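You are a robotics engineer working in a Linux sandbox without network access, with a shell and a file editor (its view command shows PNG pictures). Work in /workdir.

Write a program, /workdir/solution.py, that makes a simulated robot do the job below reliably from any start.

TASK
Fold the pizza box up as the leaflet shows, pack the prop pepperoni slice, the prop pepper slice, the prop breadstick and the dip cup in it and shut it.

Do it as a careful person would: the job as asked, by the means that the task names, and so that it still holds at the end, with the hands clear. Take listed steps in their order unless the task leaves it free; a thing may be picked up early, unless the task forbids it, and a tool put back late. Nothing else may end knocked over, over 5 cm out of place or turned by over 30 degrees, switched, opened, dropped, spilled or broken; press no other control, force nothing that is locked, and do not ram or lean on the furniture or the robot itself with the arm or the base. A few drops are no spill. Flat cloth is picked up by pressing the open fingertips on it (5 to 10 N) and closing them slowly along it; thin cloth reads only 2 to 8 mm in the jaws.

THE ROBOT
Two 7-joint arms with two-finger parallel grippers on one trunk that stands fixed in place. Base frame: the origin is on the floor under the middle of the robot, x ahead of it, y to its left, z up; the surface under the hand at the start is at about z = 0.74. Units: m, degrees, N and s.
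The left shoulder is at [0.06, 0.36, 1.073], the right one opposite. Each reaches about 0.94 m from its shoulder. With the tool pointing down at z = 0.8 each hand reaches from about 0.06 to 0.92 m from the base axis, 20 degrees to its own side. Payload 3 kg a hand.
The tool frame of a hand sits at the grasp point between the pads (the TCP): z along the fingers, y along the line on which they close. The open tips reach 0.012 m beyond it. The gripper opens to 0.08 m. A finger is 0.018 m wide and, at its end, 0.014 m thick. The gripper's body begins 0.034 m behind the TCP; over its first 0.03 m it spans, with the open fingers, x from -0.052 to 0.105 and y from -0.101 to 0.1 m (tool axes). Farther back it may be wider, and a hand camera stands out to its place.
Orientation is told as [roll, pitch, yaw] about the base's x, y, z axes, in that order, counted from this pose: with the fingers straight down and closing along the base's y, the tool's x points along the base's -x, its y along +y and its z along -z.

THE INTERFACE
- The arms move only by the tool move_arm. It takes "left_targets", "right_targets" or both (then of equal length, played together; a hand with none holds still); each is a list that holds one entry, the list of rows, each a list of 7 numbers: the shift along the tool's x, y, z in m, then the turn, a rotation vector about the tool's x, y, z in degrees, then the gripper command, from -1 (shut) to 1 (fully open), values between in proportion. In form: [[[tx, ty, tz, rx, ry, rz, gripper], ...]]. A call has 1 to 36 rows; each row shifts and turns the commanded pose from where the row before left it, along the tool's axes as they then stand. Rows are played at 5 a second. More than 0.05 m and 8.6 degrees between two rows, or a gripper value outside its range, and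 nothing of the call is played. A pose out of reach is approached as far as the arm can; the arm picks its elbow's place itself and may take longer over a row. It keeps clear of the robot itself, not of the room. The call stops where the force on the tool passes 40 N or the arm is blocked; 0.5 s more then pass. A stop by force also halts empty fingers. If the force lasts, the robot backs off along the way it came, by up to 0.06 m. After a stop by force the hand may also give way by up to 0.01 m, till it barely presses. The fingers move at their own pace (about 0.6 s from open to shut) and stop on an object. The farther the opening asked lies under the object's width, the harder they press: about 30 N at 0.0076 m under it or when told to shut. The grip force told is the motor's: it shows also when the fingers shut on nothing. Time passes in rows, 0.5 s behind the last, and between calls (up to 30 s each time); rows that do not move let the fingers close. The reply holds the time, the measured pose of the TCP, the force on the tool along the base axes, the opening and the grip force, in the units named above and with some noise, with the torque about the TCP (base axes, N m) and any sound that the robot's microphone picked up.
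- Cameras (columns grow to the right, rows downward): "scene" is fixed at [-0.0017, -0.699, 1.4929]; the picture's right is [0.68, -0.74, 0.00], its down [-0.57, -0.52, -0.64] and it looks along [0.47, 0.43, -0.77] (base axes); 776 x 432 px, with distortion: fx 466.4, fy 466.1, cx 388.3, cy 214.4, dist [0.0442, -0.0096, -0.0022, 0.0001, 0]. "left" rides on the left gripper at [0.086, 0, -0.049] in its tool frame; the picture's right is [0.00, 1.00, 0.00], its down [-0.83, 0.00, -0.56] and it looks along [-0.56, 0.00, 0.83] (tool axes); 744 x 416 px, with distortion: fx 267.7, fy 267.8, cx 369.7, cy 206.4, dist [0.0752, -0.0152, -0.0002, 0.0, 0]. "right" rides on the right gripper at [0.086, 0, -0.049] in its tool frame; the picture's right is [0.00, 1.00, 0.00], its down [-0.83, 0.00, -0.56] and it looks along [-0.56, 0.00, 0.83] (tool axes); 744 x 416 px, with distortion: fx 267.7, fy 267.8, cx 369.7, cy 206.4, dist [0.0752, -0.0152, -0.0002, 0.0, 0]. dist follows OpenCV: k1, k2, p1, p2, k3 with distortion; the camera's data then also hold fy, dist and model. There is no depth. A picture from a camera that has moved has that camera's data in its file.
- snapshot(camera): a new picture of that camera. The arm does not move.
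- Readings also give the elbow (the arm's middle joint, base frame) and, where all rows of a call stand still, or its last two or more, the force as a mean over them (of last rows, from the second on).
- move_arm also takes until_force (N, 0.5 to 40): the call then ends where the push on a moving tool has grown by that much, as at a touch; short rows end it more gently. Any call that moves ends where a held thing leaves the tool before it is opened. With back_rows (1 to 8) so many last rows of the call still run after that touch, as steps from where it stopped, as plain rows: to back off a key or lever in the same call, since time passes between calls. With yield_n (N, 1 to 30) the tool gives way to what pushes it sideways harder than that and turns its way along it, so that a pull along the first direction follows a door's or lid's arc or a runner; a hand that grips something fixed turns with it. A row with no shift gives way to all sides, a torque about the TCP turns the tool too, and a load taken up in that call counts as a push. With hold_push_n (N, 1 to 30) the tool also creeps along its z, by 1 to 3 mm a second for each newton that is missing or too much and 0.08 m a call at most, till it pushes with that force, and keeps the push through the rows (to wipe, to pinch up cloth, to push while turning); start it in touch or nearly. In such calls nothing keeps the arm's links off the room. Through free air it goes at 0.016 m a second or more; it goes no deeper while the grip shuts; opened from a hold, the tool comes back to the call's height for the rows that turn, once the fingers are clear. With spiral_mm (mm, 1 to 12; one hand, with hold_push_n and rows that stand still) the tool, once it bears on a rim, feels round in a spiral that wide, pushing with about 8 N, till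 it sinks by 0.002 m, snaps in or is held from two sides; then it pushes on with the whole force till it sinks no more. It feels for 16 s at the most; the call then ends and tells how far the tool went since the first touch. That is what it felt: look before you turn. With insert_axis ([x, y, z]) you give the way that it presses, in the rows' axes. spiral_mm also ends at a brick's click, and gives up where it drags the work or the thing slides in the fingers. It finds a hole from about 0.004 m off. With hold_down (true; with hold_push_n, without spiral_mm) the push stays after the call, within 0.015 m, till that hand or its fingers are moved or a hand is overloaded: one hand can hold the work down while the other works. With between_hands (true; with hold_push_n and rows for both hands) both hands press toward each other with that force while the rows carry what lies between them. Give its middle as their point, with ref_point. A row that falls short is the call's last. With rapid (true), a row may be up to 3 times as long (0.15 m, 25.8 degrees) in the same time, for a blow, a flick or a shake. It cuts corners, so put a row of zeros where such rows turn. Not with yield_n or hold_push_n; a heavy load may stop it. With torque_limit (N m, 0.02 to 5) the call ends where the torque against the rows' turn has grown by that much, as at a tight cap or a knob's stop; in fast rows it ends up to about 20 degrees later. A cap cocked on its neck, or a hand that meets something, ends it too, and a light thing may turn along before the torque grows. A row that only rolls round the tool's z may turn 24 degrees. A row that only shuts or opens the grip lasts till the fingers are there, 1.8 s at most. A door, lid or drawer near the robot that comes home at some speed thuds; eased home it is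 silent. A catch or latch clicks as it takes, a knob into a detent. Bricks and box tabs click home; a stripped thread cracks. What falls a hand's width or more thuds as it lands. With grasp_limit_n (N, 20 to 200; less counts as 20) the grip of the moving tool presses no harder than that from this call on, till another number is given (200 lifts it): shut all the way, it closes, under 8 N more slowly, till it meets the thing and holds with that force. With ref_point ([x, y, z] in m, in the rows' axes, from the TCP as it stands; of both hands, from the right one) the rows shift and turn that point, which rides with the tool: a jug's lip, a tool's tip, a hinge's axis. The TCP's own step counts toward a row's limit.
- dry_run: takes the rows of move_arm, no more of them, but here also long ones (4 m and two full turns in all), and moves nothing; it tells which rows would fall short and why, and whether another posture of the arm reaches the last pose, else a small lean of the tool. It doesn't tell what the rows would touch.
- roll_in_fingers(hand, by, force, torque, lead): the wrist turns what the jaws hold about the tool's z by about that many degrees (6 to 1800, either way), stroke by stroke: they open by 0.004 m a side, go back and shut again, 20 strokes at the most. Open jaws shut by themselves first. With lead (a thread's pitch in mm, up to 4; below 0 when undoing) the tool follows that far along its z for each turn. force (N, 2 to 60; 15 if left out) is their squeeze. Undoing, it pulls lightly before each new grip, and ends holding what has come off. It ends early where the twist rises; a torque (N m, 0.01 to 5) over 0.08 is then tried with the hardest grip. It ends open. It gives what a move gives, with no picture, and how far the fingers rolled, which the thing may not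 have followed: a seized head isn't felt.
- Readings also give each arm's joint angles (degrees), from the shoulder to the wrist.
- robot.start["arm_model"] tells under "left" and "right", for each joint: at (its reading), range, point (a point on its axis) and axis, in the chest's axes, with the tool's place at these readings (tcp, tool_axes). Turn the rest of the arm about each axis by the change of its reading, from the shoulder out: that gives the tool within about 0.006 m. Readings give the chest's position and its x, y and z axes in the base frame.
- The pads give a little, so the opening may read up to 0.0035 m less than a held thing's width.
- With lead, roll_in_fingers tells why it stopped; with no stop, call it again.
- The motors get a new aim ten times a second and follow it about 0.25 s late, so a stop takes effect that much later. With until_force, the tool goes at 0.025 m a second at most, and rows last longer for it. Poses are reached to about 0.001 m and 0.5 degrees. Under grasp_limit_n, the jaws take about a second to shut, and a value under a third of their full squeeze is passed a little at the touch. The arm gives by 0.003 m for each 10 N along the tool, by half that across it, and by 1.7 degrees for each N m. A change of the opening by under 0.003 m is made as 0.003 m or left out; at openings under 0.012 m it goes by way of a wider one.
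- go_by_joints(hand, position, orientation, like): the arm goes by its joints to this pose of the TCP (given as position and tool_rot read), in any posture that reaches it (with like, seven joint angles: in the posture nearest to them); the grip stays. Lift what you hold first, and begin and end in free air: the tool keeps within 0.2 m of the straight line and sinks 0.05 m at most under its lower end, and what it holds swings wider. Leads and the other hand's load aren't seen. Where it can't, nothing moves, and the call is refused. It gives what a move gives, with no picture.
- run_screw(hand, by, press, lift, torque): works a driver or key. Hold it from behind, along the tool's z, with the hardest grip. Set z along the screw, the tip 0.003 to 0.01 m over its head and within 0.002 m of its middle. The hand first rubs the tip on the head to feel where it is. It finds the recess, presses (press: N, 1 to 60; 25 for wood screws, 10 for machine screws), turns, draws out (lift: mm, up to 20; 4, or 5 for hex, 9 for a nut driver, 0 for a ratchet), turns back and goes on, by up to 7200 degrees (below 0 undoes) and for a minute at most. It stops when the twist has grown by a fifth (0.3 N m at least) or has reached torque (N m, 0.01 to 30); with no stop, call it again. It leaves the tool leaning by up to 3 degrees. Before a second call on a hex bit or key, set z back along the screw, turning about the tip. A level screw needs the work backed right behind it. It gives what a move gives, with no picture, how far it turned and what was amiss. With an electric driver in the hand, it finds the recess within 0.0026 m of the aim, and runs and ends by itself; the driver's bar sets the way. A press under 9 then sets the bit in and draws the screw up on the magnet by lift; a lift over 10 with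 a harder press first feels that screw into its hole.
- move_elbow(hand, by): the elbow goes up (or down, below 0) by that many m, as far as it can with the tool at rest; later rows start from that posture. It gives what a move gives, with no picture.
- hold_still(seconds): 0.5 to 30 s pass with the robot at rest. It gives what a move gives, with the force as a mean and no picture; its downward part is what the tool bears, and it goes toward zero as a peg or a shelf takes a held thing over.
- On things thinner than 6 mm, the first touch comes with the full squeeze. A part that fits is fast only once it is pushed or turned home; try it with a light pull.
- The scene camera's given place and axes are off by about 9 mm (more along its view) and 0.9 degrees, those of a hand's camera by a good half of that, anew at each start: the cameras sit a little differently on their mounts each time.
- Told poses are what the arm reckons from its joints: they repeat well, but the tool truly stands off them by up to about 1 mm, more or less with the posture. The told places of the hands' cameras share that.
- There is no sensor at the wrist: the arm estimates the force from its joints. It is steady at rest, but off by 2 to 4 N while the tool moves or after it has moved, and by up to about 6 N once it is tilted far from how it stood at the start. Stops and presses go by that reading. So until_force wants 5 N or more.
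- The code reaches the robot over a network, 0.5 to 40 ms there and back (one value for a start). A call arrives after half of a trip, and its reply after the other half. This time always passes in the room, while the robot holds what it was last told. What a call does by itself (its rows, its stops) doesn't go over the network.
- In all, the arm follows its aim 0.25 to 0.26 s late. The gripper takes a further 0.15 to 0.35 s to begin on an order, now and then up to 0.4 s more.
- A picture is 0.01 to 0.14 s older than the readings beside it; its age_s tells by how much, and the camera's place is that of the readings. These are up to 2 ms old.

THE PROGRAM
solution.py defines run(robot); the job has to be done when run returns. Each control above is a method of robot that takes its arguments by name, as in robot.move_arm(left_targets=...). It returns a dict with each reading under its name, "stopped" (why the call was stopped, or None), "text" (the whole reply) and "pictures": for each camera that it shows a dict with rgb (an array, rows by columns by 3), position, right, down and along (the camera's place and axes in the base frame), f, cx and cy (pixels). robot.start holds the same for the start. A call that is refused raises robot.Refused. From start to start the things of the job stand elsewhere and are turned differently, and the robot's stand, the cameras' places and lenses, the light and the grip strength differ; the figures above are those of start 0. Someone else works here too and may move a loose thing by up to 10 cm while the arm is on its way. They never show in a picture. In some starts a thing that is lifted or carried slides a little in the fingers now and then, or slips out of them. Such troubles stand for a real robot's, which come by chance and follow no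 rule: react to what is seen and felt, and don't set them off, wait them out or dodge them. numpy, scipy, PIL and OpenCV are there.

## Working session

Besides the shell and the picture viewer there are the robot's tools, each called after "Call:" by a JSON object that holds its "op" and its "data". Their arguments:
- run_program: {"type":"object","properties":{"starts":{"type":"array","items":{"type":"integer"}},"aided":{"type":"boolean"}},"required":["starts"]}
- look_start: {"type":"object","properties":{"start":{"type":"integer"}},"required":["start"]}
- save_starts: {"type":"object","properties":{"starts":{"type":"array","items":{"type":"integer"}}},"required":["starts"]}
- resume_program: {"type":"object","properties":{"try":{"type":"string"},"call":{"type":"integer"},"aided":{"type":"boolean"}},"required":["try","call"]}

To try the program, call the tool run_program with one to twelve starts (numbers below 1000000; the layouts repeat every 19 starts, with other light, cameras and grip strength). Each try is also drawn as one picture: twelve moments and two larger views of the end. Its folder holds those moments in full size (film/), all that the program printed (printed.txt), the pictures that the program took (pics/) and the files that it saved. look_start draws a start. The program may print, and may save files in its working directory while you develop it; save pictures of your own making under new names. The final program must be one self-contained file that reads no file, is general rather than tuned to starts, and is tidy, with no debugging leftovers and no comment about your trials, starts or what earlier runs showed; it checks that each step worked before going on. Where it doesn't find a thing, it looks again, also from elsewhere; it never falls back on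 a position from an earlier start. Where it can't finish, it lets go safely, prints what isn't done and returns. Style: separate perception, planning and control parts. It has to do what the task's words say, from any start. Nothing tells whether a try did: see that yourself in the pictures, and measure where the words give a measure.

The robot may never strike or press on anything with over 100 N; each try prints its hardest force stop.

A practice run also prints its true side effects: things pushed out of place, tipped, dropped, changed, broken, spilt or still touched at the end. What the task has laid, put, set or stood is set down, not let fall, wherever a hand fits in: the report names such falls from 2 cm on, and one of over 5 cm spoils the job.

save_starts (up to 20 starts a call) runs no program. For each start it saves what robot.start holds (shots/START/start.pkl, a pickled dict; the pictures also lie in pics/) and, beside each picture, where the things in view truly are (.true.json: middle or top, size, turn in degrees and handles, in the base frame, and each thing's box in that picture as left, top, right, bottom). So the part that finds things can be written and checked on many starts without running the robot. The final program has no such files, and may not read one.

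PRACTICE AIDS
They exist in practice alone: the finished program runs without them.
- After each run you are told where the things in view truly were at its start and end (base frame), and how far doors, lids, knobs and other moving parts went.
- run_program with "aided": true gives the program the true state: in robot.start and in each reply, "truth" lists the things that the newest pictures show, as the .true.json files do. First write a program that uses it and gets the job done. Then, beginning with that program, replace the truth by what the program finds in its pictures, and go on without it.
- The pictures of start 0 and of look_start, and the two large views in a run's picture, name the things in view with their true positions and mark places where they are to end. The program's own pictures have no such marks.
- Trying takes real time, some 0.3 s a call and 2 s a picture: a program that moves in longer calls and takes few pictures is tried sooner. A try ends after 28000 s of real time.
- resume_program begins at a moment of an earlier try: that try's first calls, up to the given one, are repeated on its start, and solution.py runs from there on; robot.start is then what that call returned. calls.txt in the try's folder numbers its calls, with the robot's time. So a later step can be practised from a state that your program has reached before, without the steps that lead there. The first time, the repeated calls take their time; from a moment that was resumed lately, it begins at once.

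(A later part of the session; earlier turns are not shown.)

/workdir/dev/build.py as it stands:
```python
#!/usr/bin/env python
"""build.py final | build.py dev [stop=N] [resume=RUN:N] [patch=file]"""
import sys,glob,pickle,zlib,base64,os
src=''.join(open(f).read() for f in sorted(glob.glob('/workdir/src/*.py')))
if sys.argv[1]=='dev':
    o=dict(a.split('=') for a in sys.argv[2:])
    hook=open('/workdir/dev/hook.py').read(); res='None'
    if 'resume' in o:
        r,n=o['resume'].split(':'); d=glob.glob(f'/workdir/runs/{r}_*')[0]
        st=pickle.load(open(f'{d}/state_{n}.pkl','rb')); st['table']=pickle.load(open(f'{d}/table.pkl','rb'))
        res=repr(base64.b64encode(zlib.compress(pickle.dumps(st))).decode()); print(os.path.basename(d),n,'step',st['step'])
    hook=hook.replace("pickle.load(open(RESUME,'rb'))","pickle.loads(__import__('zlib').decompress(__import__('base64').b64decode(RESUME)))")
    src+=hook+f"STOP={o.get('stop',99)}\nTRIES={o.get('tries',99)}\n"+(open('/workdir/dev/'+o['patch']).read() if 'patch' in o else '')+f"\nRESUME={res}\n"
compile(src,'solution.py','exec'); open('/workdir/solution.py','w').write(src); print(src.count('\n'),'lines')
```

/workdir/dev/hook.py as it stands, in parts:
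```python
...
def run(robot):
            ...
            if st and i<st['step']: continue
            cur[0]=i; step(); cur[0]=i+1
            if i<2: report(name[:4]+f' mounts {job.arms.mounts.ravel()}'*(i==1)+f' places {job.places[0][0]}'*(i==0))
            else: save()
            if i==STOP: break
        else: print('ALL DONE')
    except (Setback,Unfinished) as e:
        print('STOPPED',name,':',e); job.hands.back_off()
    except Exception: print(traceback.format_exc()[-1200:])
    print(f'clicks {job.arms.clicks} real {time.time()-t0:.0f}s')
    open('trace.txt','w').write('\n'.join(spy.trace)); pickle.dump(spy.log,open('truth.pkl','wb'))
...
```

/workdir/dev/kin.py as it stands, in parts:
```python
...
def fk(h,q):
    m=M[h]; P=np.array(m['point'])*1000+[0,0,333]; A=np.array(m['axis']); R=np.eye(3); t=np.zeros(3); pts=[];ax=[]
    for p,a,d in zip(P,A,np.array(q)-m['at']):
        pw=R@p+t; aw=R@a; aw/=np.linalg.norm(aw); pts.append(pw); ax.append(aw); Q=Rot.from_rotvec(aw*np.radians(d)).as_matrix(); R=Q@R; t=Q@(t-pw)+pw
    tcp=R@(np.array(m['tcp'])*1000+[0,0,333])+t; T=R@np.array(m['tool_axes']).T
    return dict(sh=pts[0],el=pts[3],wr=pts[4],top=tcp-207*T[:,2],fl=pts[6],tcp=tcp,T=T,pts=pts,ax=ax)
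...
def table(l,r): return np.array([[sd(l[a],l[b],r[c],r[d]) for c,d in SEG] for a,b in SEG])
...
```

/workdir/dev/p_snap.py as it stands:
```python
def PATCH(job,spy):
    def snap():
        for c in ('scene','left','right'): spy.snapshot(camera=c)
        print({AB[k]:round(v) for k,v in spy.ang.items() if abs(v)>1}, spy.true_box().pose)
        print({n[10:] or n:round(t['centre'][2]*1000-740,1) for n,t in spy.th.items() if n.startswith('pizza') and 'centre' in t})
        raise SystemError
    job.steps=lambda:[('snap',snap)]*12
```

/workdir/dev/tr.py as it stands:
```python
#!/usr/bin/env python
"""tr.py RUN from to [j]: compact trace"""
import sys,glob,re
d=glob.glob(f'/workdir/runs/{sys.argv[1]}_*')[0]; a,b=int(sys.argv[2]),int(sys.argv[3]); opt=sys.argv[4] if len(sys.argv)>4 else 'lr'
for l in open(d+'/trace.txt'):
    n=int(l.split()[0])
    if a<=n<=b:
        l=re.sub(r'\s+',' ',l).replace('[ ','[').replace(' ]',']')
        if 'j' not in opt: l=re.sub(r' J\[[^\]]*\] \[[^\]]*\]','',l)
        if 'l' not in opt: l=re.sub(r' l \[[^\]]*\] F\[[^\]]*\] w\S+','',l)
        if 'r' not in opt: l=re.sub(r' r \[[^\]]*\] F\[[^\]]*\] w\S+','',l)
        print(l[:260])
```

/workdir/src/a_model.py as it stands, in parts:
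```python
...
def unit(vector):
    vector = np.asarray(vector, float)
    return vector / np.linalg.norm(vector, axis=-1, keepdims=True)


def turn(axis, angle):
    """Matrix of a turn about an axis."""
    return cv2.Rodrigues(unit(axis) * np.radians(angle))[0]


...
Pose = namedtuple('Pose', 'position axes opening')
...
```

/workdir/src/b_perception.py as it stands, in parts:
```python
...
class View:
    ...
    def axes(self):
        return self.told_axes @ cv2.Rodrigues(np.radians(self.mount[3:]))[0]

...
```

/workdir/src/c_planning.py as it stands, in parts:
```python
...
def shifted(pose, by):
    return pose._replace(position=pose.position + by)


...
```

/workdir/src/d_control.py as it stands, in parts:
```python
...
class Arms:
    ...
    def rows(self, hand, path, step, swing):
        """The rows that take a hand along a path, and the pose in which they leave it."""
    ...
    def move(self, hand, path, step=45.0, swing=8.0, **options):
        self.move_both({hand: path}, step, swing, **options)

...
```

```bash
cd /workdir && python dev/tr.py 071 141 153 lrj; python dev/tr.py 071 205 228 l; python dev/tr.py 071 250 286 rj | sed -E 's/ F\[[^]]*\] w[0-9.]*//'
```

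```text
141 pin:1232 t=185 l [546.5 -96.6 17.1] F[-5.6 1. 24.3] w69.9 r [382.3 -136.2 33.5] F[2. 1.7 -0.6] w80.0 J[40 56 0 78 13 64 -151] [22 18 7 154 -32 7 -26] 
142 pin:1234 t=186 l [546.4 -96.6 17.] F[2.2 -1.2 23.1] w69.9 r [382.4 -136.2 33.4] F[1.9 1.6 -0.7] w80.0 J[40 55 0 79 13 63 -151] [22 18 7 154 -32 7 -26] 
143 pry:1241 t=187 l [546.3 -96.6 17.] F[1.8 -1.5 23.6] w69.9 r [382.2 -136.2 22.3] F[2.5 1.9 -1.9] w80.0 J[40 55 0 79 13 63 -151] [24 20 4 154 -34 5 -24] 
144 pry:1243 t=188 l [546.3 -96.6 17.1] F[2.1 -1.4 22.9] w69.9 r [384.8 -135.8 13.7] F[1.8 0.4 4.9] w79.8 J[40 55 0 79 13 63 -151] [23 22 4 152 -34 4 -25] 
145 pry:1248 t=190 l [546.3 -96.6 17.1] F[2.5 -1.7 22.7] w69.9 r [391. -136. 13.8] F[-6.5 2.1 4.] w80.0 J[40 55 0 79 13 63 -151] [22 23 5 152 -33 5 -26] 
146 pry:1252 t=192 l [548.1 -96.2 17.] F[7.8 -1.6 21.5] w69.8 r [397.1 -138. 38.1] F[-11.7 -1.1 -1.3] w80.2 J[40 55 0 79 13 63 -151] [28 18 0 154 -37 5 -22] 
147 pry:1253 t=197 l [547.9 -96.2 17.] F[6.4 -1.7 22.1] w69.8 r [402.5 -137.1 39.7] F[3. 3.2 -1.6] w80.0 J[40 55 0 79 13 63 -151] [28 18 -1 153 -37 5 -22] 
148 pry:1254 t=198 l [547.9 -96.1 16.9] F[6.5 -1.6 21.9] w69.8 r [382.2 -135.5 45.3] F[2.7 2.5 -0.9] w80.0 J[40 55 0 79 13 63 -151] [31 16 -2 156 -39 4 -19] 
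149 pry:1252 t=202 l [547.9 -96.2 17.] F[6.9 -2. 21.6] w69.8 r [405.1 -137.2 48.4] F[-10.4 -1.5 2.7] w80.0 J[40 55 0 79 13 63 -151] [31 16 -4 154 -38 5 -21] 
150 pry:1253 t=204 l [547.9 -96.2 17.] F[6.9 -1.9 21.7] w69.8 r [405.1 -137.2 48.3] F[-10.7 -1.7 3.1] w80.0 J[40 55 0 79 13 63 -151] [31 16 -4 154 -38 5 -21] 
151 pry:1254 t=205 l [547.9 -96.2 17.] F[6.9 -1.9 21.6] w69.8 r [405.1 -137.2 48.3] F[-10.6 -1.6 3.] w80.0 J[40 55 0 79 13 63 -151] [31 16 -4 154 -38 5 -21] right hand out of reach, approached as far as the arm can: row 1 (row 1: the arm would meet the other a
152 draw_out:1184 t=207 l [560.1 -95.1 127.5] F[0.4 0. 0.2] w69.9 r [409.8 -136.9 48.5] F[-0.3 0.1 0.5] w80.0 J[38 47 2 77 11 74 -149] [32 17 -5 153 -39 4 -20] 
153 draw_out:1184 t=208 l [560.4 -95. 127.4] F[-0.2 -0.2 0.2] w69.9 r [406.3 -137.3 142.4] F[2. 0.9 -2.] w80.0 J[38 47 2 77 11 74 -149] [24 -3 8 158 -15 18 -40] 
205 line_up:1142 t=303 l [614.5 24.1 160.9] F[0.1 0. 1.8] w79.8 
206 hover:1156 t=305 l [614.7 24.4 160.7] F[0.2 0.2 1.4] w79.8 
208 pin:1229 t=306 l [614.4 24.4 160.9] F[-0.7 1. 0.9] w79.8 
209 pin:1232 t=308 l [614.3 24.5 160.9] F[0.1 0.3 0.1] w79.8 
210 pin:1234 t=309 l [614.3 24.4 161.] F[0. 0.3 0.1] w79.8 
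211 fold:1272 t=312 l [612.7 -97.6 33.7] F[-0.1 0.1 1.6] w79.8 
212 pry:1241 t=313 l [612.4 -97.8 22.3] F[0.5 0.6 1.1] w79.8 
213 pry:1243 t=314 l [611.7 -98. 15.3] F[-1.5 2.1 8.1] w79.5 
214 pry:1248 t=316 l [604.4 -98.3 15.5] F[3.8 -2.1 1.4] w80.0 
215 pry:1252 t=319 l [597.3 -95.6 42.9] F[11.2 0.4 2.3] w80.0 
216 pry:1253 t=323 l [596.9 -95.7 43.1] F[10.5 0.8 2.6] w80.0 
217 pry:1254 t=324 l [613.7 -97.9 46.8] F[0.2 -0.4 1.3] w79.8 
218 pry:1252 t=328 l [586.4 -97.2 49.7] F[4.1 -2.4 -0.8] w80.0 
219 pry:1253 t=331 l [586.2 -97.2 49.8] F[4.5 -2.3 0.1] w80.0 
220 pry:1254 t=332 l [615.3 -98. 61.5] F[0.4 0.6 1.6] w79.8 
221 fold:1275 t=337 l [578. -97.9 30.8] F[1. 0.8 1.4] w0.0 
222 fold:1276 t=348 l [578. -97.5 30.8] F[1.3 0.5 1.1] w0.0 
223 fold:1277 t=349 l [640.5 -98.4 48.8] F[1. -0.6 1.] w0.0 
224 lift:1104 t=350 l [641. -98.1 140.9] F[0.6 -0.7 0.2] w0.0 
225 lift:1104 t=352 l [641.8 -98.5 140.6] F[0.1 -0.3 1.] w0.0 
226 go:1131 t=353 l [641.5 -98.4 140.8] F[0. -0.5 0.9] w0.0 
227 go:1132 t=355 l [643.1 23.2 141.4] F[0.3 -0.1 0.2] w0.0 
228 go:1133 t=358 l [425.6 27. 240.] F[0.3 -0.8 -0.1] w79.8 
251 pin:1229 t=401 r [501.7 -265.5 25.2] J[3 24 18 114 -10 44 27] [-26 29 30 141 -47 20 46] 
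252 pin:1232 t=403 r [501.7 -267.1 14.9] J[3 24 18 114 -10 44 27] [-24 30 28 140 -50 18 48] 
253 pin:1234 t=404 r [501.7 -267.1 14.9] J[3 24 18 114 -10 44 27] [-24 30 28 140 -50 18 48] 
254 fold_ears:1287 t=406 r [501.7 -267.1 14.9] J[15 51 17 89 -10 53 34] [-24 30 28 140 -50 18 48] 
255 fold_ears:1290 t=408 r [501.7 -267.1 14.9] J[8 44 23 108 -5 35 30] [-24 30 28 140 -49 18 48] 
256 fold_ears:1290 t=410 r [501.7 -267.1 14.9] J[17 40 18 117 -8 17 37] [-24 30 28 140 -49 18 48] 
257 fold_ears:1290 t=411 r [501.7 -267.1 14.9] J[32 42 7 108 -14 25 48] [-24 30 28 140 -49 18 48] 
258 fold_ears:1291 t=422 r [501.7 -267. 14.9] J[32 42 7 108 -14 25 48] [-24 30 28 140 -49 18 48] 
259 fold_ears:1292 t=425 r [501.7 -267. 14.9] J[4 27 30 119 -1 32 30] [-24 30 28 140 -49 18 48] 
260 fold_ears:1287 t=427 r [501.6 -267. 14.9] J[35 26 5 140 -64 11 102] [-24 30 28 140 -49 18 48] 
261 fold_ears:1290 t=429 r [501.6 -267. 14.9] J[23 30 8 136 -61 1 91] [-24 30 28 140 -49 18 48] 
262 fold_ears:1290 t=431 r [501.6 -267. 14.9] J[-2 42 36 127 -42 17 66] [-24 30 28 140 -49 18 48] 
263 fold_ears:1290 t=433 r [501.6 -267. 14.9] J[5 43 37 120 -38 32 69] [-24 30 28 140 -49 18 48] 
264 fold_ears:1291 t=443 r [501.6 -267. 14.9] J[5 43 37 120 -38 32 69] [-24 30 28 140 -49 18 48] 
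265 fold_ears:1292 t=446 r [501.6 -267. 14.9] J[-23 25 58 139 -31 20 60] [-25 31 28 140 -50 18 49] 
266 lift:1104 t=448 r [499. -267.3 141.2] J[-23 25 58 139 -31 20 60] [-49 7 59 147 -12 30 21] 
267 go:1131 t=449 r [499.4 -267.7 141.3] J[-24 24 60 140 -31 20 59] [-49 7 59 147 -12 30 21] 
268 go:1132 t=450 r [498.8 -375.4 141.8] J[-17 22 56 134 -31 38 62] [-57 4 54 149 -6 29 2] 
269 go:1133 t=451 r [421.6 -374.4 239.3] J[-28 -7 70 136 10 46 36] [-44 -34 44 158 29 51 -24] 
272 line_up:1142 t=454 r [625.3 -374.7 161.4] J[-37 12 60 140 -17 36 37] [-50 25 49 123 -28 44 18] 
273 hover:1156 t=457 r [625.3 -374.9 161.5] J[-14 25 49 127 -30 40 57] [-50 25 49 123 -28 44 18] 
275 pin:1229 t=458 r [625.1 -374.8 161.7] J[-2 40 35 123 -46 31 67] [-50 25 49 123 -28 44 18] 
276 pin:1232 t=460 r [624.9 -375.2 161.8] J[-1 41 33 122 -47 30 68] [-50 25 49 123 -28 44 18] 
277 pin:1234 t=461 r [625. -375.2 161.7] J[-1 41 33 122 -47 30 68] [-50 25 49 123 -28 44 18] 
278 fold_ears:1287 t=462 r [625.1 -254. 22.6] J[-1 41 33 122 -47 30 68] [-27 48 39 108 -36 50 32] 
279 fold_ears:1290 t=464 r [574.4 -258.9 23.] J[-1 41 33 122 -47 30 68] [-37 44 43 123 -33 37 28] 
280 fold_ears:1290 t=467 r [544.2 -221.5 22.9] J[-1 41 33 122 -47 30 68] [-33 39 38 134 -42 16 39] 
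281 fold_ears:1290 t=468 r [561. -184.7 22.9] J[-1 41 33 122 -47 30 68] [-15 36 28 129 -48 19 53] 
282 fold_ears:1291 t=479 r [561. -184.8 23.] J[-1 41 33 122 -47 30 68] [-15 36 28 129 -48 19 54] 
283 fold_ears:1292 t=483 r [558.8 -240.8 137.4] J[-1 41 33 122 -47 30 68] [-56 31 64 134 -24 35 25] 
284 fold_ears:1287 t=485 r [378.9 -253.7 22.1] J[-1 41 33 122 -47 30 68] [-116 -33 128 162 -55 -26 74] 
285 fold_ears:1290 t=487 r [428.7 -258.3 23.4] J[-1 41 33 122 -47 30 68] [-140 -33 140 150 -75 -30 83] 
286 fold_ears:1290 t=489 r [449.6 -231.2 23.1] J[-1 41 33 122 -47 30 68] [-150 -37 151 131 -108 -32 118] right hand out of reach, approached as far as the arm can: row 6 (row 6: joint 6, 7 at its end (1 is at the shoulder); short by 0.007 
```

```bash
cd /workdir && grep -n "dry_run" -B3 -A12 dev/base.py | cut -c1-220 | head -60; grep -c dry_run runs/069_start3/calls.txt; tail -2 runs/069_start3/calls.txt; python dev/tr.py 071 238 243 lr
```

```text
84
287 315.4 s move_arm
288 316.7 s move_arm
238 fold:1275 t=374 l [579.6 -96.4 37.9] F[2.8 0.9 11.2] w0.0 r [445.5 -132.3 14.7] F[-3.8 1. 30.6] w79.8 
239 fold:1276 t=385 l [579. -96.2 36.9] F[2.8 0.6 9.5] w0.0 r [445.6 -132.2 14.7] F[-3.8 1.1 30.6] w79.8 
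240 fold:1277 t=386 l [640.1 -96.4 48.8] F[-0.2 0.3 1.2] w0.0 r [445.8 -132.4 14.9] F[-3.5 1.2 30.7] w79.8 
241 lift:1104 t=388 l [641. -96.9 140.8] F[0.8 -0.7 1.6] w0.0 r [445.8 -132.4 14.9] F[-3.1 3.1 30.4] w79.8 
242 lift:1104 t=389 l [640.9 -97.4 140.1] F[0.1 0. 0.6] w0.0 r [445.1 -134.2 141.4] F[1.1 3.8 -0.9] w79.8 
243 go:1131 t=391 l [641.7 -96.6 141.5] F[-0.3 0.1 0.2] w0.0 r [445.4 -134.2 141.5] F[1.2 3.4 -1.1] w79.8 
```

```bash
cd /workdir && cat > dev/p_probe.py <<'EOF'
exec(open('/dev/null').read()) if 0 else None
import re
def dry(job,spy,plan):
    n=max(len(w) for w in plan.values()); kw={}
    for h,w in plan.items():
        at=job.arms.command[h]; rows=[]
        for q in list(w)+[w[-1]]*(n-len(w)):
            rows.append([float(x) for x in (*(at.axes.T@(q.position-at.position)/1000),*Rotation.from_matrix(at.axes.T@q.axes).as_rotvec(degrees=True),(40 if q.opening is None else q.opening)/40-1)]); at=q
        kw[h+'_targets']=[rows]
    t=spy.r.dry_run(**kw)['text']
    return sorted({int(x) for x in re.findall(r'row (\d+)',t)}),t
def PATCH(job,spy):
    def probe():
        R,L=job.arms.command['right'],job.arms.command['left']
        def rot(p,ax,a):
            tip=p.position+12*p.axes[:,2]; A=turn(ax,a)@p.axes; return Pose(tip-12*A[:,2],A,p.opening)
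        cases={'base':(R,None),'both':(R,L),'Ry-15':(shifted(R,-15*Y),None),'Rz-15':(shifted(R,-15*Z),None),'Rlean5':(rot(R,Y,-5),None),'Rside5':(rot(R,X,5),None),
          'Lx+15':(R,shifted(L,15*X)),'Ly+15':(R,shifted(L,15*Y)),'Lz+15':(R,shifted(L,15*Z)),'Llean+4':(R,rot(L,Y,4)),'Lside5':(R,rot(L,X,-5)),'Ryaw+10':(rot(R,Z,10),None),'Lyaw+15':(R,rot(L,Z,15))}
        for k,(r,l) in cases.items():
            xs=list(range(-20,48,2)); plan={'right':[shifted(R,-20*X)]+[shifted(r,x*X) for x in xs]}
            if l is not None: plan['left']=[L,l]
            bad,t=dry(job,spy,plan); print(k,xs[bad[0]-2] if bad else '>',end='; ')
        print(job.arms.reading['left_joint angles'],job.arms.reading['right_joint angles'])
        raise SystemError
    job.steps=lambda:[('snap',probe)]*12
EOF
python dev/build.py dev resume=062:117 patch=p_probe.py
```

```text
062_start3 117 step 2
1833 lines
```

Call:
{"op": "resume_program", "data": {"try": "071_start3", "call": 150}}

```text
start 3: the program ran to its end; ended at 205 s after 14 calls; force stops 0; side effects: pizza is still touched; pizza right side is still touched; picture: runs/072_start3/film.png
truly, at the start (base frame, m): pizza box middle [0.643, -0.117, 0.741], turned 150.0 degrees; prop pepperoni slice middle [0.478, 0.217, 0.751], turned 111.0 degrees; pizza box inside top [0.643, -0.119, 0.743], turned 150.0 degrees; prop pepper slice middle [0.646, 0.308, 0.751], turned 128.0 degrees; prop breadstick middle [0.779, 0.35, 0.751], turned -109.0 degrees; dip cup middle [0.541, 0.36, 0.753], turned -30.0 degrees; pizza box right back ear middle [0.481, -0.164, 0.741], turned to 0.0 degrees (shut 90.0, open 0.0); pizza box right side middle [0.542, -0.058, 0.741], turned to 0.0 degrees (shut 90.0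, open 0.0); pizza box back wall middle [0.582, -0.223, 0.741], turned to -0.0 degrees (shut 90.0, open 0.0); pizza box right lid wing middle [0.429, -0.273, 0.741], turned to 0.0 degrees (shut 90.0, open 0.0); pizza box lid middle [0.523, -0.324, 0.741], turned to 0.0 degrees (shut 90.0, open 0.0); pizza box right front ear middle [0.604, 0.048, 0.741], turned to -0.0 degrees (shut 90.0, open 0.0); pizza box left back ear middle [0.683, -0.281, 0.741], turned to 0.0 degrees (shut 90.0, open 0.0); pizza box left side middle [0.745, -0.176, 0.741], turned to 0.0 degrees (shut 90.0, open 0.0); pizza box front wall middle [0.705, -0.011, 0.741], turned to -0.0 degrees (shut 90.0, open 0.0); pizza box left lid wing middle [0.614, -0.381, 0.741], turned to 0.0 degrees (shut 90.0, open 0.0)
truly, at the end (base frame, m): pizza box middle [0.497, -0.116, 0.741], turned 177.0 degrees; prop pepperoni slice middle [0.41, 0.273, 0.751], turned -174.0 degrees; pizza box inside top [0.497, -0.118, 0.743], turned 177.0 degrees; prop pepper slice middle [0.646, 0.308, 0.751], turned 128.0 degrees; prop breadstick middle [0.779, 0.35, 0.751], turned -109.0 degrees; dip cup middle [0.541, 0.36, 0.753], turned -30.0 degrees; pizza box right side middle [0.387, -0.11, 0.759], turned to 42.8 degrees (shut 90.0, open 0.0); pizza box left side middle [0.614, -0.122, 0.741], turned to 0.0 degrees (shut 90.0, open 0.0); pizza box right back ear middle [0.381, -0.232, 0.759], turned to 0.0 degrees (shut 90.0, open 0.0); pizza box front wall middle [0.504, 0.006, 0.741], turned to 0.0 degrees (shut 90.0, open 0.0); pizza box left front ear middle [0.62, 0.0, 0.742], turned to 0.1 degrees (shut 90.0, open 0.0); pizza box wall top middle [0.505, 0.035, 0.742], turned to 0.0 degrees (shut 90.0,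 open 0.0); pizza box back wall middle [0.491, -0.238, 0.741], turned to 0.0 degrees (shut 90.0, open 0.0); pizza box right front ear middle [0.394, 0.012, 0.759], turned to 0.0 degrees (shut 90.0, open 0.0); pizza box left back ear middle [0.608, -0.243, 0.742], turned to 0.0 degrees (shut 90.0, open 0.0); pizza box inner wall middle [0.506, 0.063, 0.742], turned to -0.0 degrees (shut 90.0, open 0.0)
truly, parts that move: pizza box right back ear turns from 90 (shut) to 0 (open) degrees: 0 at the start, 0 to 0 on the way, 0 at the end; pizza box right side turns from 90 (shut) to 0 (open) degrees: 0 at the start, 0 to 42.8 on the way, 42.8 at the end; pizza box back wall turns from 90 (shut) to 0 (open) degrees: -0 at the start, -0 to -0 on the way, 0 at the end; pizza box right lid wing turns from 90 (shut) to 0 (open) degrees: 0 at the start, 0 to 0 on the way, 0 at the end; pizza box lid turns from 90 (shut) to 0 (open) degrees: 0 at the start, 0 to 0 on the way, 0 at the end; pizza box right front ear turns from 90 (shut) to 0 (open) degrees: -0 at the start, -0 to -0 on the way, 0 at the end; pizza box left back ear turns from 90 (shut) to 0 (open) degrees: 0 at the start, 0 to 0 on the way, 0 at the end; pizza box left side turns from 90 (shut) to 0 (open) degrees: 0 at the start, 0 to 0 on the way, 0 at the end
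base >; both >; Ry-15 >; Rz-15 >; Rlean5 >; Rside5 >; Lx+15 >; Ly+15 >; Lz+15 >; Llean+4 >; Lside5 >; Ryaw+10 6; Lyaw+15 16; [39.9, 55.3, 0.4, 78.8, 13.0, 62.7, -150.8] [30.9, 16.5, -3.6, 153.5, -38.2, 4.6, -21.4]
Traceback (most recent call last):
  File "solution.py", line 1794, in run
    cur[0]=i; step(); cur[0]=i+1
              ~~~~^^
  File "solution.py", line 1830, in probe
    raise SystemError
SystemError

clicks 0 real 13s
```

```bash
cd /workdir && python - <<'EOF'
p='dev/p_probe.py'; s=open(p).read()
s=s[:s.index("        cases=")]+'''        for k,d in (('x',X),('-x',-X),('y',Y),('-y',-Y),('z',Z),('-z',-Z),('xz',unit(Z-0.6*X))):
            for st in (2,12):
                bad,t=dry(job,spy,{'right':[shifted(R,d*st*i) for i in range(1,1+48//st)]}); print(k,st,[b*st for b in bad],end='; ')
                if bad: T=t
        print(T)
        for d in (-6*X+10*Z,-20*X,10*Z):
            try: job.arms.move('right',[shifted(job.arms.command['right'],d)])
            except Setback as e: print(e)
            print(spy.trace[-1])
        raise SystemExit
    job.steps=lambda:[('snap',probe)]*12
'''
open(p,'w').write(s)
p='dev/hook.py'; s=open(p).read()
s=s.replace("    except Exception: print","    except SystemExit: pass\n    except Exception: print")
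open(p,'w').write(s)
EOF
sed -i 's/SystemError/SystemExit/' dev/p_snap.py; python dev/build.py dev resume=062:117 patch=p_probe.py
```

```text
062_start3 117 step 2
1836 lines
```

Call:
{"op": "resume_program", "data": {"try": "071_start3", "call": 150}}

```text
start 3: the program ran to its end; ended at 207 s after 18 calls; force stops 0; side effects: pizza is still touched; picture: runs/073_start3/film.png
truly, at the start (base frame, m): pizza box middle [0.643, -0.117, 0.741], turned 150.0 degrees; prop pepperoni slice middle [0.478, 0.217, 0.751], turned 111.0 degrees; pizza box inside top [0.643, -0.119, 0.743], turned 150.0 degrees; prop pepper slice middle [0.646, 0.308, 0.751], turned 128.0 degrees; prop breadstick middle [0.779, 0.35, 0.751], turned -109.0 degrees; dip cup middle [0.541, 0.36, 0.753], turned -30.0 degrees; pizza box right back ear middle [0.481, -0.164, 0.741], turned to 0.0 degrees (shut 90.0, open 0.0); pizza box right side middle [0.542, -0.058, 0.741], turned to 0.0 degrees (shut 90.0, open 0.0); pizza box back wall middle [0.582, -0.223, 0.741], turned to -0.0 degrees (shut 90.0, open 0.0); pizza box right lid wing middle [0.429, -0.273, 0.741], turned to 0.0 degrees (shut 90.0, open 0.0); pizza box lid middle [0.523, -0.324, 0.741], turned to 0.0 degrees (shut 90.0, open 0.0); pizza box right front ear middle [0.604, 0.048, 0.741], turned to -0.0 degrees (shut 90.0, open 0.0); pizza box left back ear middle [0.683, -0.281, 0.741], turned to 0.0 degrees (shut 90.0, open 0.0); pizza box left side middle [0.745, -0.176, 0.741], turned to 0.0 degrees (shut 90.0, open 0.0); pizza box front wall middle [0.705, -0.011, 0.741], turned to -0.0 degrees (shut 90.0, open 0.0); pizza box left lid wing middle [0.614, -0.381, 0.741], turned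 to 0.0 degrees (shut 90.0, open 0.0)
truly, at the end (base frame, m): pizza box middle [0.497, -0.116, 0.741], turned 177.0 degrees; prop pepperoni slice middle [0.41, 0.273, 0.751], turned -174.0 degrees; pizza box inside top [0.497, -0.118, 0.743], turned 177.0 degrees; prop pepper slice middle [0.646, 0.308, 0.751], turned 128.0 degrees; dip cup middle [0.541, 0.36, 0.753], turned -30.0 degrees; pizza box right side middle [0.382, -0.11, 0.751], turned to 20.6 degrees (shut 90.0, open 0.0); pizza box left side middle [0.614, -0.122, 0.741], turned to 0.0 degrees (shut 90.0, open 0.0); pizza box right back ear middle [0.376, -0.232, 0.75], turned to 0.0 degrees (shut 90.0, open 0.0); pizza box front wall middle [0.504, 0.006, 0.741], turned to 0.0 degrees (shut 90.0, open 0.0); pizza box left front ear middle [0.62, 0.001, 0.742], turned to 0.1 degrees (shut 90.0, open 0.0); pizza box wall top middle [0.505, 0.035, 0.742], turned to 0.0 degrees (shut 90.0, open 0.0); pizza box back wall middle [0.491, -0.238, 0.741], turned to 0.0 degrees (shut 90.0, open 0.0); pizza box right front ear middle [0.388, 0.012, 0.75], turned to 0.0 degrees (shut 90.0, open 0.0); pizza box left back ear middle [0.608, -0.243, 0.742], turned to 0.0 degrees (shut 90.0, open 0.0); pizza box inner wall middle [0.506, 0.063, 0.742], turned to -0.0 degrees (shut 90.0, open 0.0); pizza box right lid wing middle [0.378, -0.353, 0.742], turned to 0.0 degrees (shut 90.0, open 0.0)
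truly, parts that move: pizza box right back ear turns from 90 (shut) to 0 (open) degrees: 0 at the start, 0 to 0 on the way, 0 at the end; pizza box right side turns from 90 (shut) to 0 (open) degrees: 0 at the start, 0 to 42.8 on the way, 20.6 at the end; pizza box back wall turns from 90 (shut) to 0 (open) degrees: -0 at the start, -0 to -0 on the way, 0 at the end; pizza box right lid wing turns from 90 (shut) to 0 (open) degrees: 0 at the start, 0 to 0 on the way, 0 at the end; pizza box lid turns from 90 (shut) to 0 (open) degrees: 0 at the start, 0 to 0 on the way, -0 at the end; pizza box right front ear turns from 90 (shut) to 0 (open) degrees: -0 at the start, -0 to -0 on the way, 0 at the end; pizza box left back ear turns from 90 (shut) to 0 (open) degrees: 0 at the start, 0 to 0 on the way, 0 at the end; pizza box left side turns from 90 (shut) to 0 (open) degrees: 0 at the start, 0 to 0 on the way, 0 at the end
x 2 []; x 12 [12]; -x 2 []; -x 12 []; y 2 []; y 12 []; -y 2 []; -y 12 []; z 2 []; z 12 [12]; -z 2 []; -z 12 []; xz 2 []; xz 12 [12]; right hand would fall short: row 1, 2, 3, 4 (row 1: the arm would meet the other arm; short by 0.012 m and 0.0 degrees; no clear posture reaches the last pose from here; it does with the tool turned by [-1.0, -15.0, 0.0] degrees about the base axes)
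a pose was out of reach
119 probe:1830 t=206 l [548.1 -96.2  17.1] F[ 6.9 -1.9 21.6] w69.8 r [ 405.1 -137.3   48.4] F[-10.5  -1.6   3.3] w80.0 J[ 40 55 0 79 13 63 -151] [ 31 16 -4 154 -38 5 -21] right hand out of reach, approached as far as the arm can: row 1 (row 1: the arm would meet the other arm; short by 0.012 m and 0.0 degrees)
120 probe:1830 t=207 l [548.1 -96.2  17.1] F[ 6.3 -1.7 21.8] w69.8 r [ 389.7 -137.4   48.9] F[ 1.9  0.5 -0.9] w80.0 J[ 40 55 0 79 13 63 -151] [ 36 16 -9 156 -42 3 -16] 
121 probe:1830 t=207 l [548.  -96.2  17. ] F[ 6.2 -1.5 22.1] w69.8 r [ 389.4 -137.2   58.2] F[2.  0.2 0.2] w80.0 J[ 40 55 0 79 13 63 -151] [ 34 13 -6 156 -40 4 -18] 
clicks 0 real 10s
```

```bash
cd /workdir && python - <<'EOF'
p='dev/p_probe.py'; s=open(p).read()
s=s[:s.index("        for k,d in (('x'")]+'''        cases={'base':(R,None),'both':(R,L),'Ry-15':(shifted(R,-15*Y),None),'Rz-15':(shifted(R,-15*Z),None),'Rlean5':(rot(R,Y,-5),None),'Rside5':(rot(R,X,5),None),
          'Lx+15':(R,shifted(L,15*X)),'Ly+15':(R,shifted(L,15*Y)),'Lz+15':(R,shifted(L,15*Z)),'Llean+4':(R,rot(L,Y,4)),'Lside5':(R,rot(L,X,-5)),'Ryaw+10':(rot(R,Z,10),None),'Ryaw-10':(rot(R,Z,-10),None),'Lyaw+15':(R,rot(L,Z,15))}
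        for k,(r,l) in cases.items():
            plan={'right':[shifted(R,-40*X),shifted(r,-40*X),shifted(r,60*X)]}
            if l is not None: plan['left']=[L,l]
            bad,t=dry(job,spy,plan); m=re.search(r'short by (\\S+) m',t); print(k,bad,60-1000*float(m[1]) if m else '>',end='; ')
        raise SystemExit
    job.steps=lambda:[('snap',probe)]*12
'''
open(p,'w').write(s)
EOF
python dev/build.py dev resume=062:117 patch=p_probe.py; cd dev; python -c "
from kin import *
np.set_printoptions(precision=0,suppress=True,linewidth=200)
l=fk('left',[39.9, 55.3, 0.4, 78.8, 13.0, 62.7, -150.8]); r=fk('right',[30.9, 16.5, -3.6, 153.5, -38.2, 4.6, -21.4])
print(' L',*[f'{k}{l[k]}' for k in ('el','wr','top','fl','tcp')]); print(' R',*[f'{k}{r[k]}' for k in ('el','wr','top','fl','tcp')]); print(table(l,r))"
```

```text
062_start3 117 step 2
1833 lines
 L el[295. 163. 445.] wr[549. -53. 237.] top[ 619. -100.  211.] fl[582. -98. 110.] tcp[548. -96.  16.]
 R el[ 207. -278.  613.] wr[ 342. -215.  249.] top[ 378. -135.  253.] fl[ 392. -136.  147.] tcp[ 405. -137.   48.]
[[259. 176. 199. 232. 176. 199.]
 [264. 190. 199. 232. 187. 199.]
 [264. 190. 186. 192. 186. 186.]
 [263. 190. 169. 150. 169. 150.]
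 [297. 243. 197. 192. 197. 188.]
 [301. 252. 195. 152. 195. 152.]]
```

Call:
{"op": "resume_program", "data": {"try": "071_start3", "call": 150}}

```text
start 3: the program ran to its end; ended at 205 s after 15 calls; force stops 0; side effects: pizza is still touched; pizza right side is still touched; picture: runs/074_start3/film.png
truly, at the start (base frame, m): pizza box middle [0.643, -0.117, 0.741], turned 150.0 degrees; prop pepperoni slice middle [0.478, 0.217, 0.751], turned 111.0 degrees; pizza box inside top [0.643, -0.119, 0.743], turned 150.0 degrees; prop pepper slice middle [0.646, 0.308, 0.751], turned 128.0 degrees; prop breadstick middle [0.779, 0.35, 0.751], turned -109.0 degrees; dip cup middle [0.541, 0.36, 0.753], turned -30.0 degrees; pizza box right back ear middle [0.481, -0.164, 0.741], turned to 0.0 degrees (shut 90.0, open 0.0); pizza box right side middle [0.542, -0.058, 0.741], turned to 0.0 degrees (shut 90.0, open 0.0); pizza box back wall middle [0.582, -0.223, 0.741], turned to -0.0 degrees (shut 90.0, open 0.0); pizza box right lid wing middle [0.429, -0.273, 0.741], turned to 0.0 degrees (shut 90.0, open 0.0); pizza box lid middle [0.523, -0.324, 0.741], turned to 0.0 degrees (shut 90.0, open 0.0); pizza box right front ear middle [0.604, 0.048, 0.741], turned to -0.0 degrees (shut 90.0, open 0.0); pizza box left back ear middle [0.683, -0.281, 0.741], turned to 0.0 degrees (shut 90.0, open 0.0); pizza box left side middle [0.745, -0.176, 0.741], turned to 0.0 degrees (shut 90.0, open 0.0); pizza box front wall middle [0.705, -0.011, 0.741], turned to -0.0 degrees (shut 90.0, open 0.0); pizza box left lid wing middle [0.614, -0.381, 0.741], turned to 0.0 degrees (shut 90.0, open 0.0)
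truly, at the end (base frame, m): pizza box middle [0.497, -0.116, 0.741], turned 177.0 degrees; prop pepperoni slice middle [0.41, 0.273, 0.751], turned -174.0 degrees; pizza box inside top [0.497, -0.118, 0.743], turned 177.0 degrees; dip cup middle [0.541, 0.36, 0.753], turned -30.0 degrees; pizza box right side middle [0.387, -0.11, 0.759], turned to 42.8 degrees (shut 90.0, open 0.0); pizza box left side middle [0.614, -0.122, 0.741], turned to 0.0 degrees (shut 90.0, open 0.0); pizza box right back ear middle [0.381, -0.232, 0.759], turned to 0.0 degrees (shut 90.0, open 0.0); pizza box front wall middle [0.504, 0.006, 0.741], turned to 0.0 degrees (shut 90.0, open 0.0); pizza box left front ear middle [0.62, 0.0, 0.742], turned to 0.1 degrees (shut 90.0, open 0.0); pizza box wall top middle [0.505, 0.035, 0.742], turned to 0.0 degrees (shut 90.0, open 0.0); pizza box back wall middle [0.491, -0.238, 0.741], turned to 0.0 degrees (shut 90.0, open 0.0); pizza box right front ear middle [0.394, 0.012, 0.759], turned to 0.0 degrees (shut 90.0, open 0.0); pizza box left back ear middle [0.608, -0.243, 0.742], turned to 0.0 degrees (shut 90.0, open 0.0); pizza box inner wall middle [0.506, 0.063, 0.742], turned to -0.0 degrees (shut 90.0, open 0.0); pizza box right lid wing middle [0.378, -0.353, 0.742], turned to 0.0 degrees (shut 90.0, open 0.0); pizza box lid middle [0.485, -0.355, 0.742], turned to -0.0 degrees (shut 90.0, open 0.0)
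truly, parts that move: pizza box right back ear turns from 90 (shut) to 0 (open) degrees: 0 at the start, 0 to 0 on the way, 0 at the end; pizza box right side turns from 90 (shut) to 0 (open) degrees: 0 at the start, 0 to 42.8 on the way, 42.8 at the end; pizza box back wall turns from 90 (shut) to 0 (open) degrees: -0 at the start, -0 to -0 on the way, 0 at the end; pizza box right lid wing turns from 90 (shut) to 0 (open) degrees: 0 at the start, 0 to 0 on the way, 0 at the end; pizza box lid turns from 90 (shut) to 0 (open) degrees: 0 at the start, 0 to 0 on the way, -0 at the end; pizza box right front ear turns from 90 (shut) to 0 (open) degrees: -0 at the start, -0 to -0 on the way, 0 at the end; pizza box left back ear turns from 90 (shut) to 0 (open) degrees: 0 at the start, 0 to 0 on the way, 0 at the end; pizza box left side turns from 90 (shut) to 0 (open) degrees: 0 at the start, 0 to 0 on the way, 0 at the end
base [3] 0.0; both [3] 0.0; Ry-15 [3] 3.0; Rz-15 [3] 21.0; Rlean5 [3] 5.0; Rside5 [3] -1.0; Lx+15 [3] 14.0; Ly+15 [3] 2.0; Lz+15 [3] 21.0; Llean+4 [3] 24.0; Lside5 [3] 11.0; Ryaw+10 [3] 1.0; Ryaw-10 [3] 1.0; Lyaw+15 [3] 10.0; clicks 0 real 9s
```

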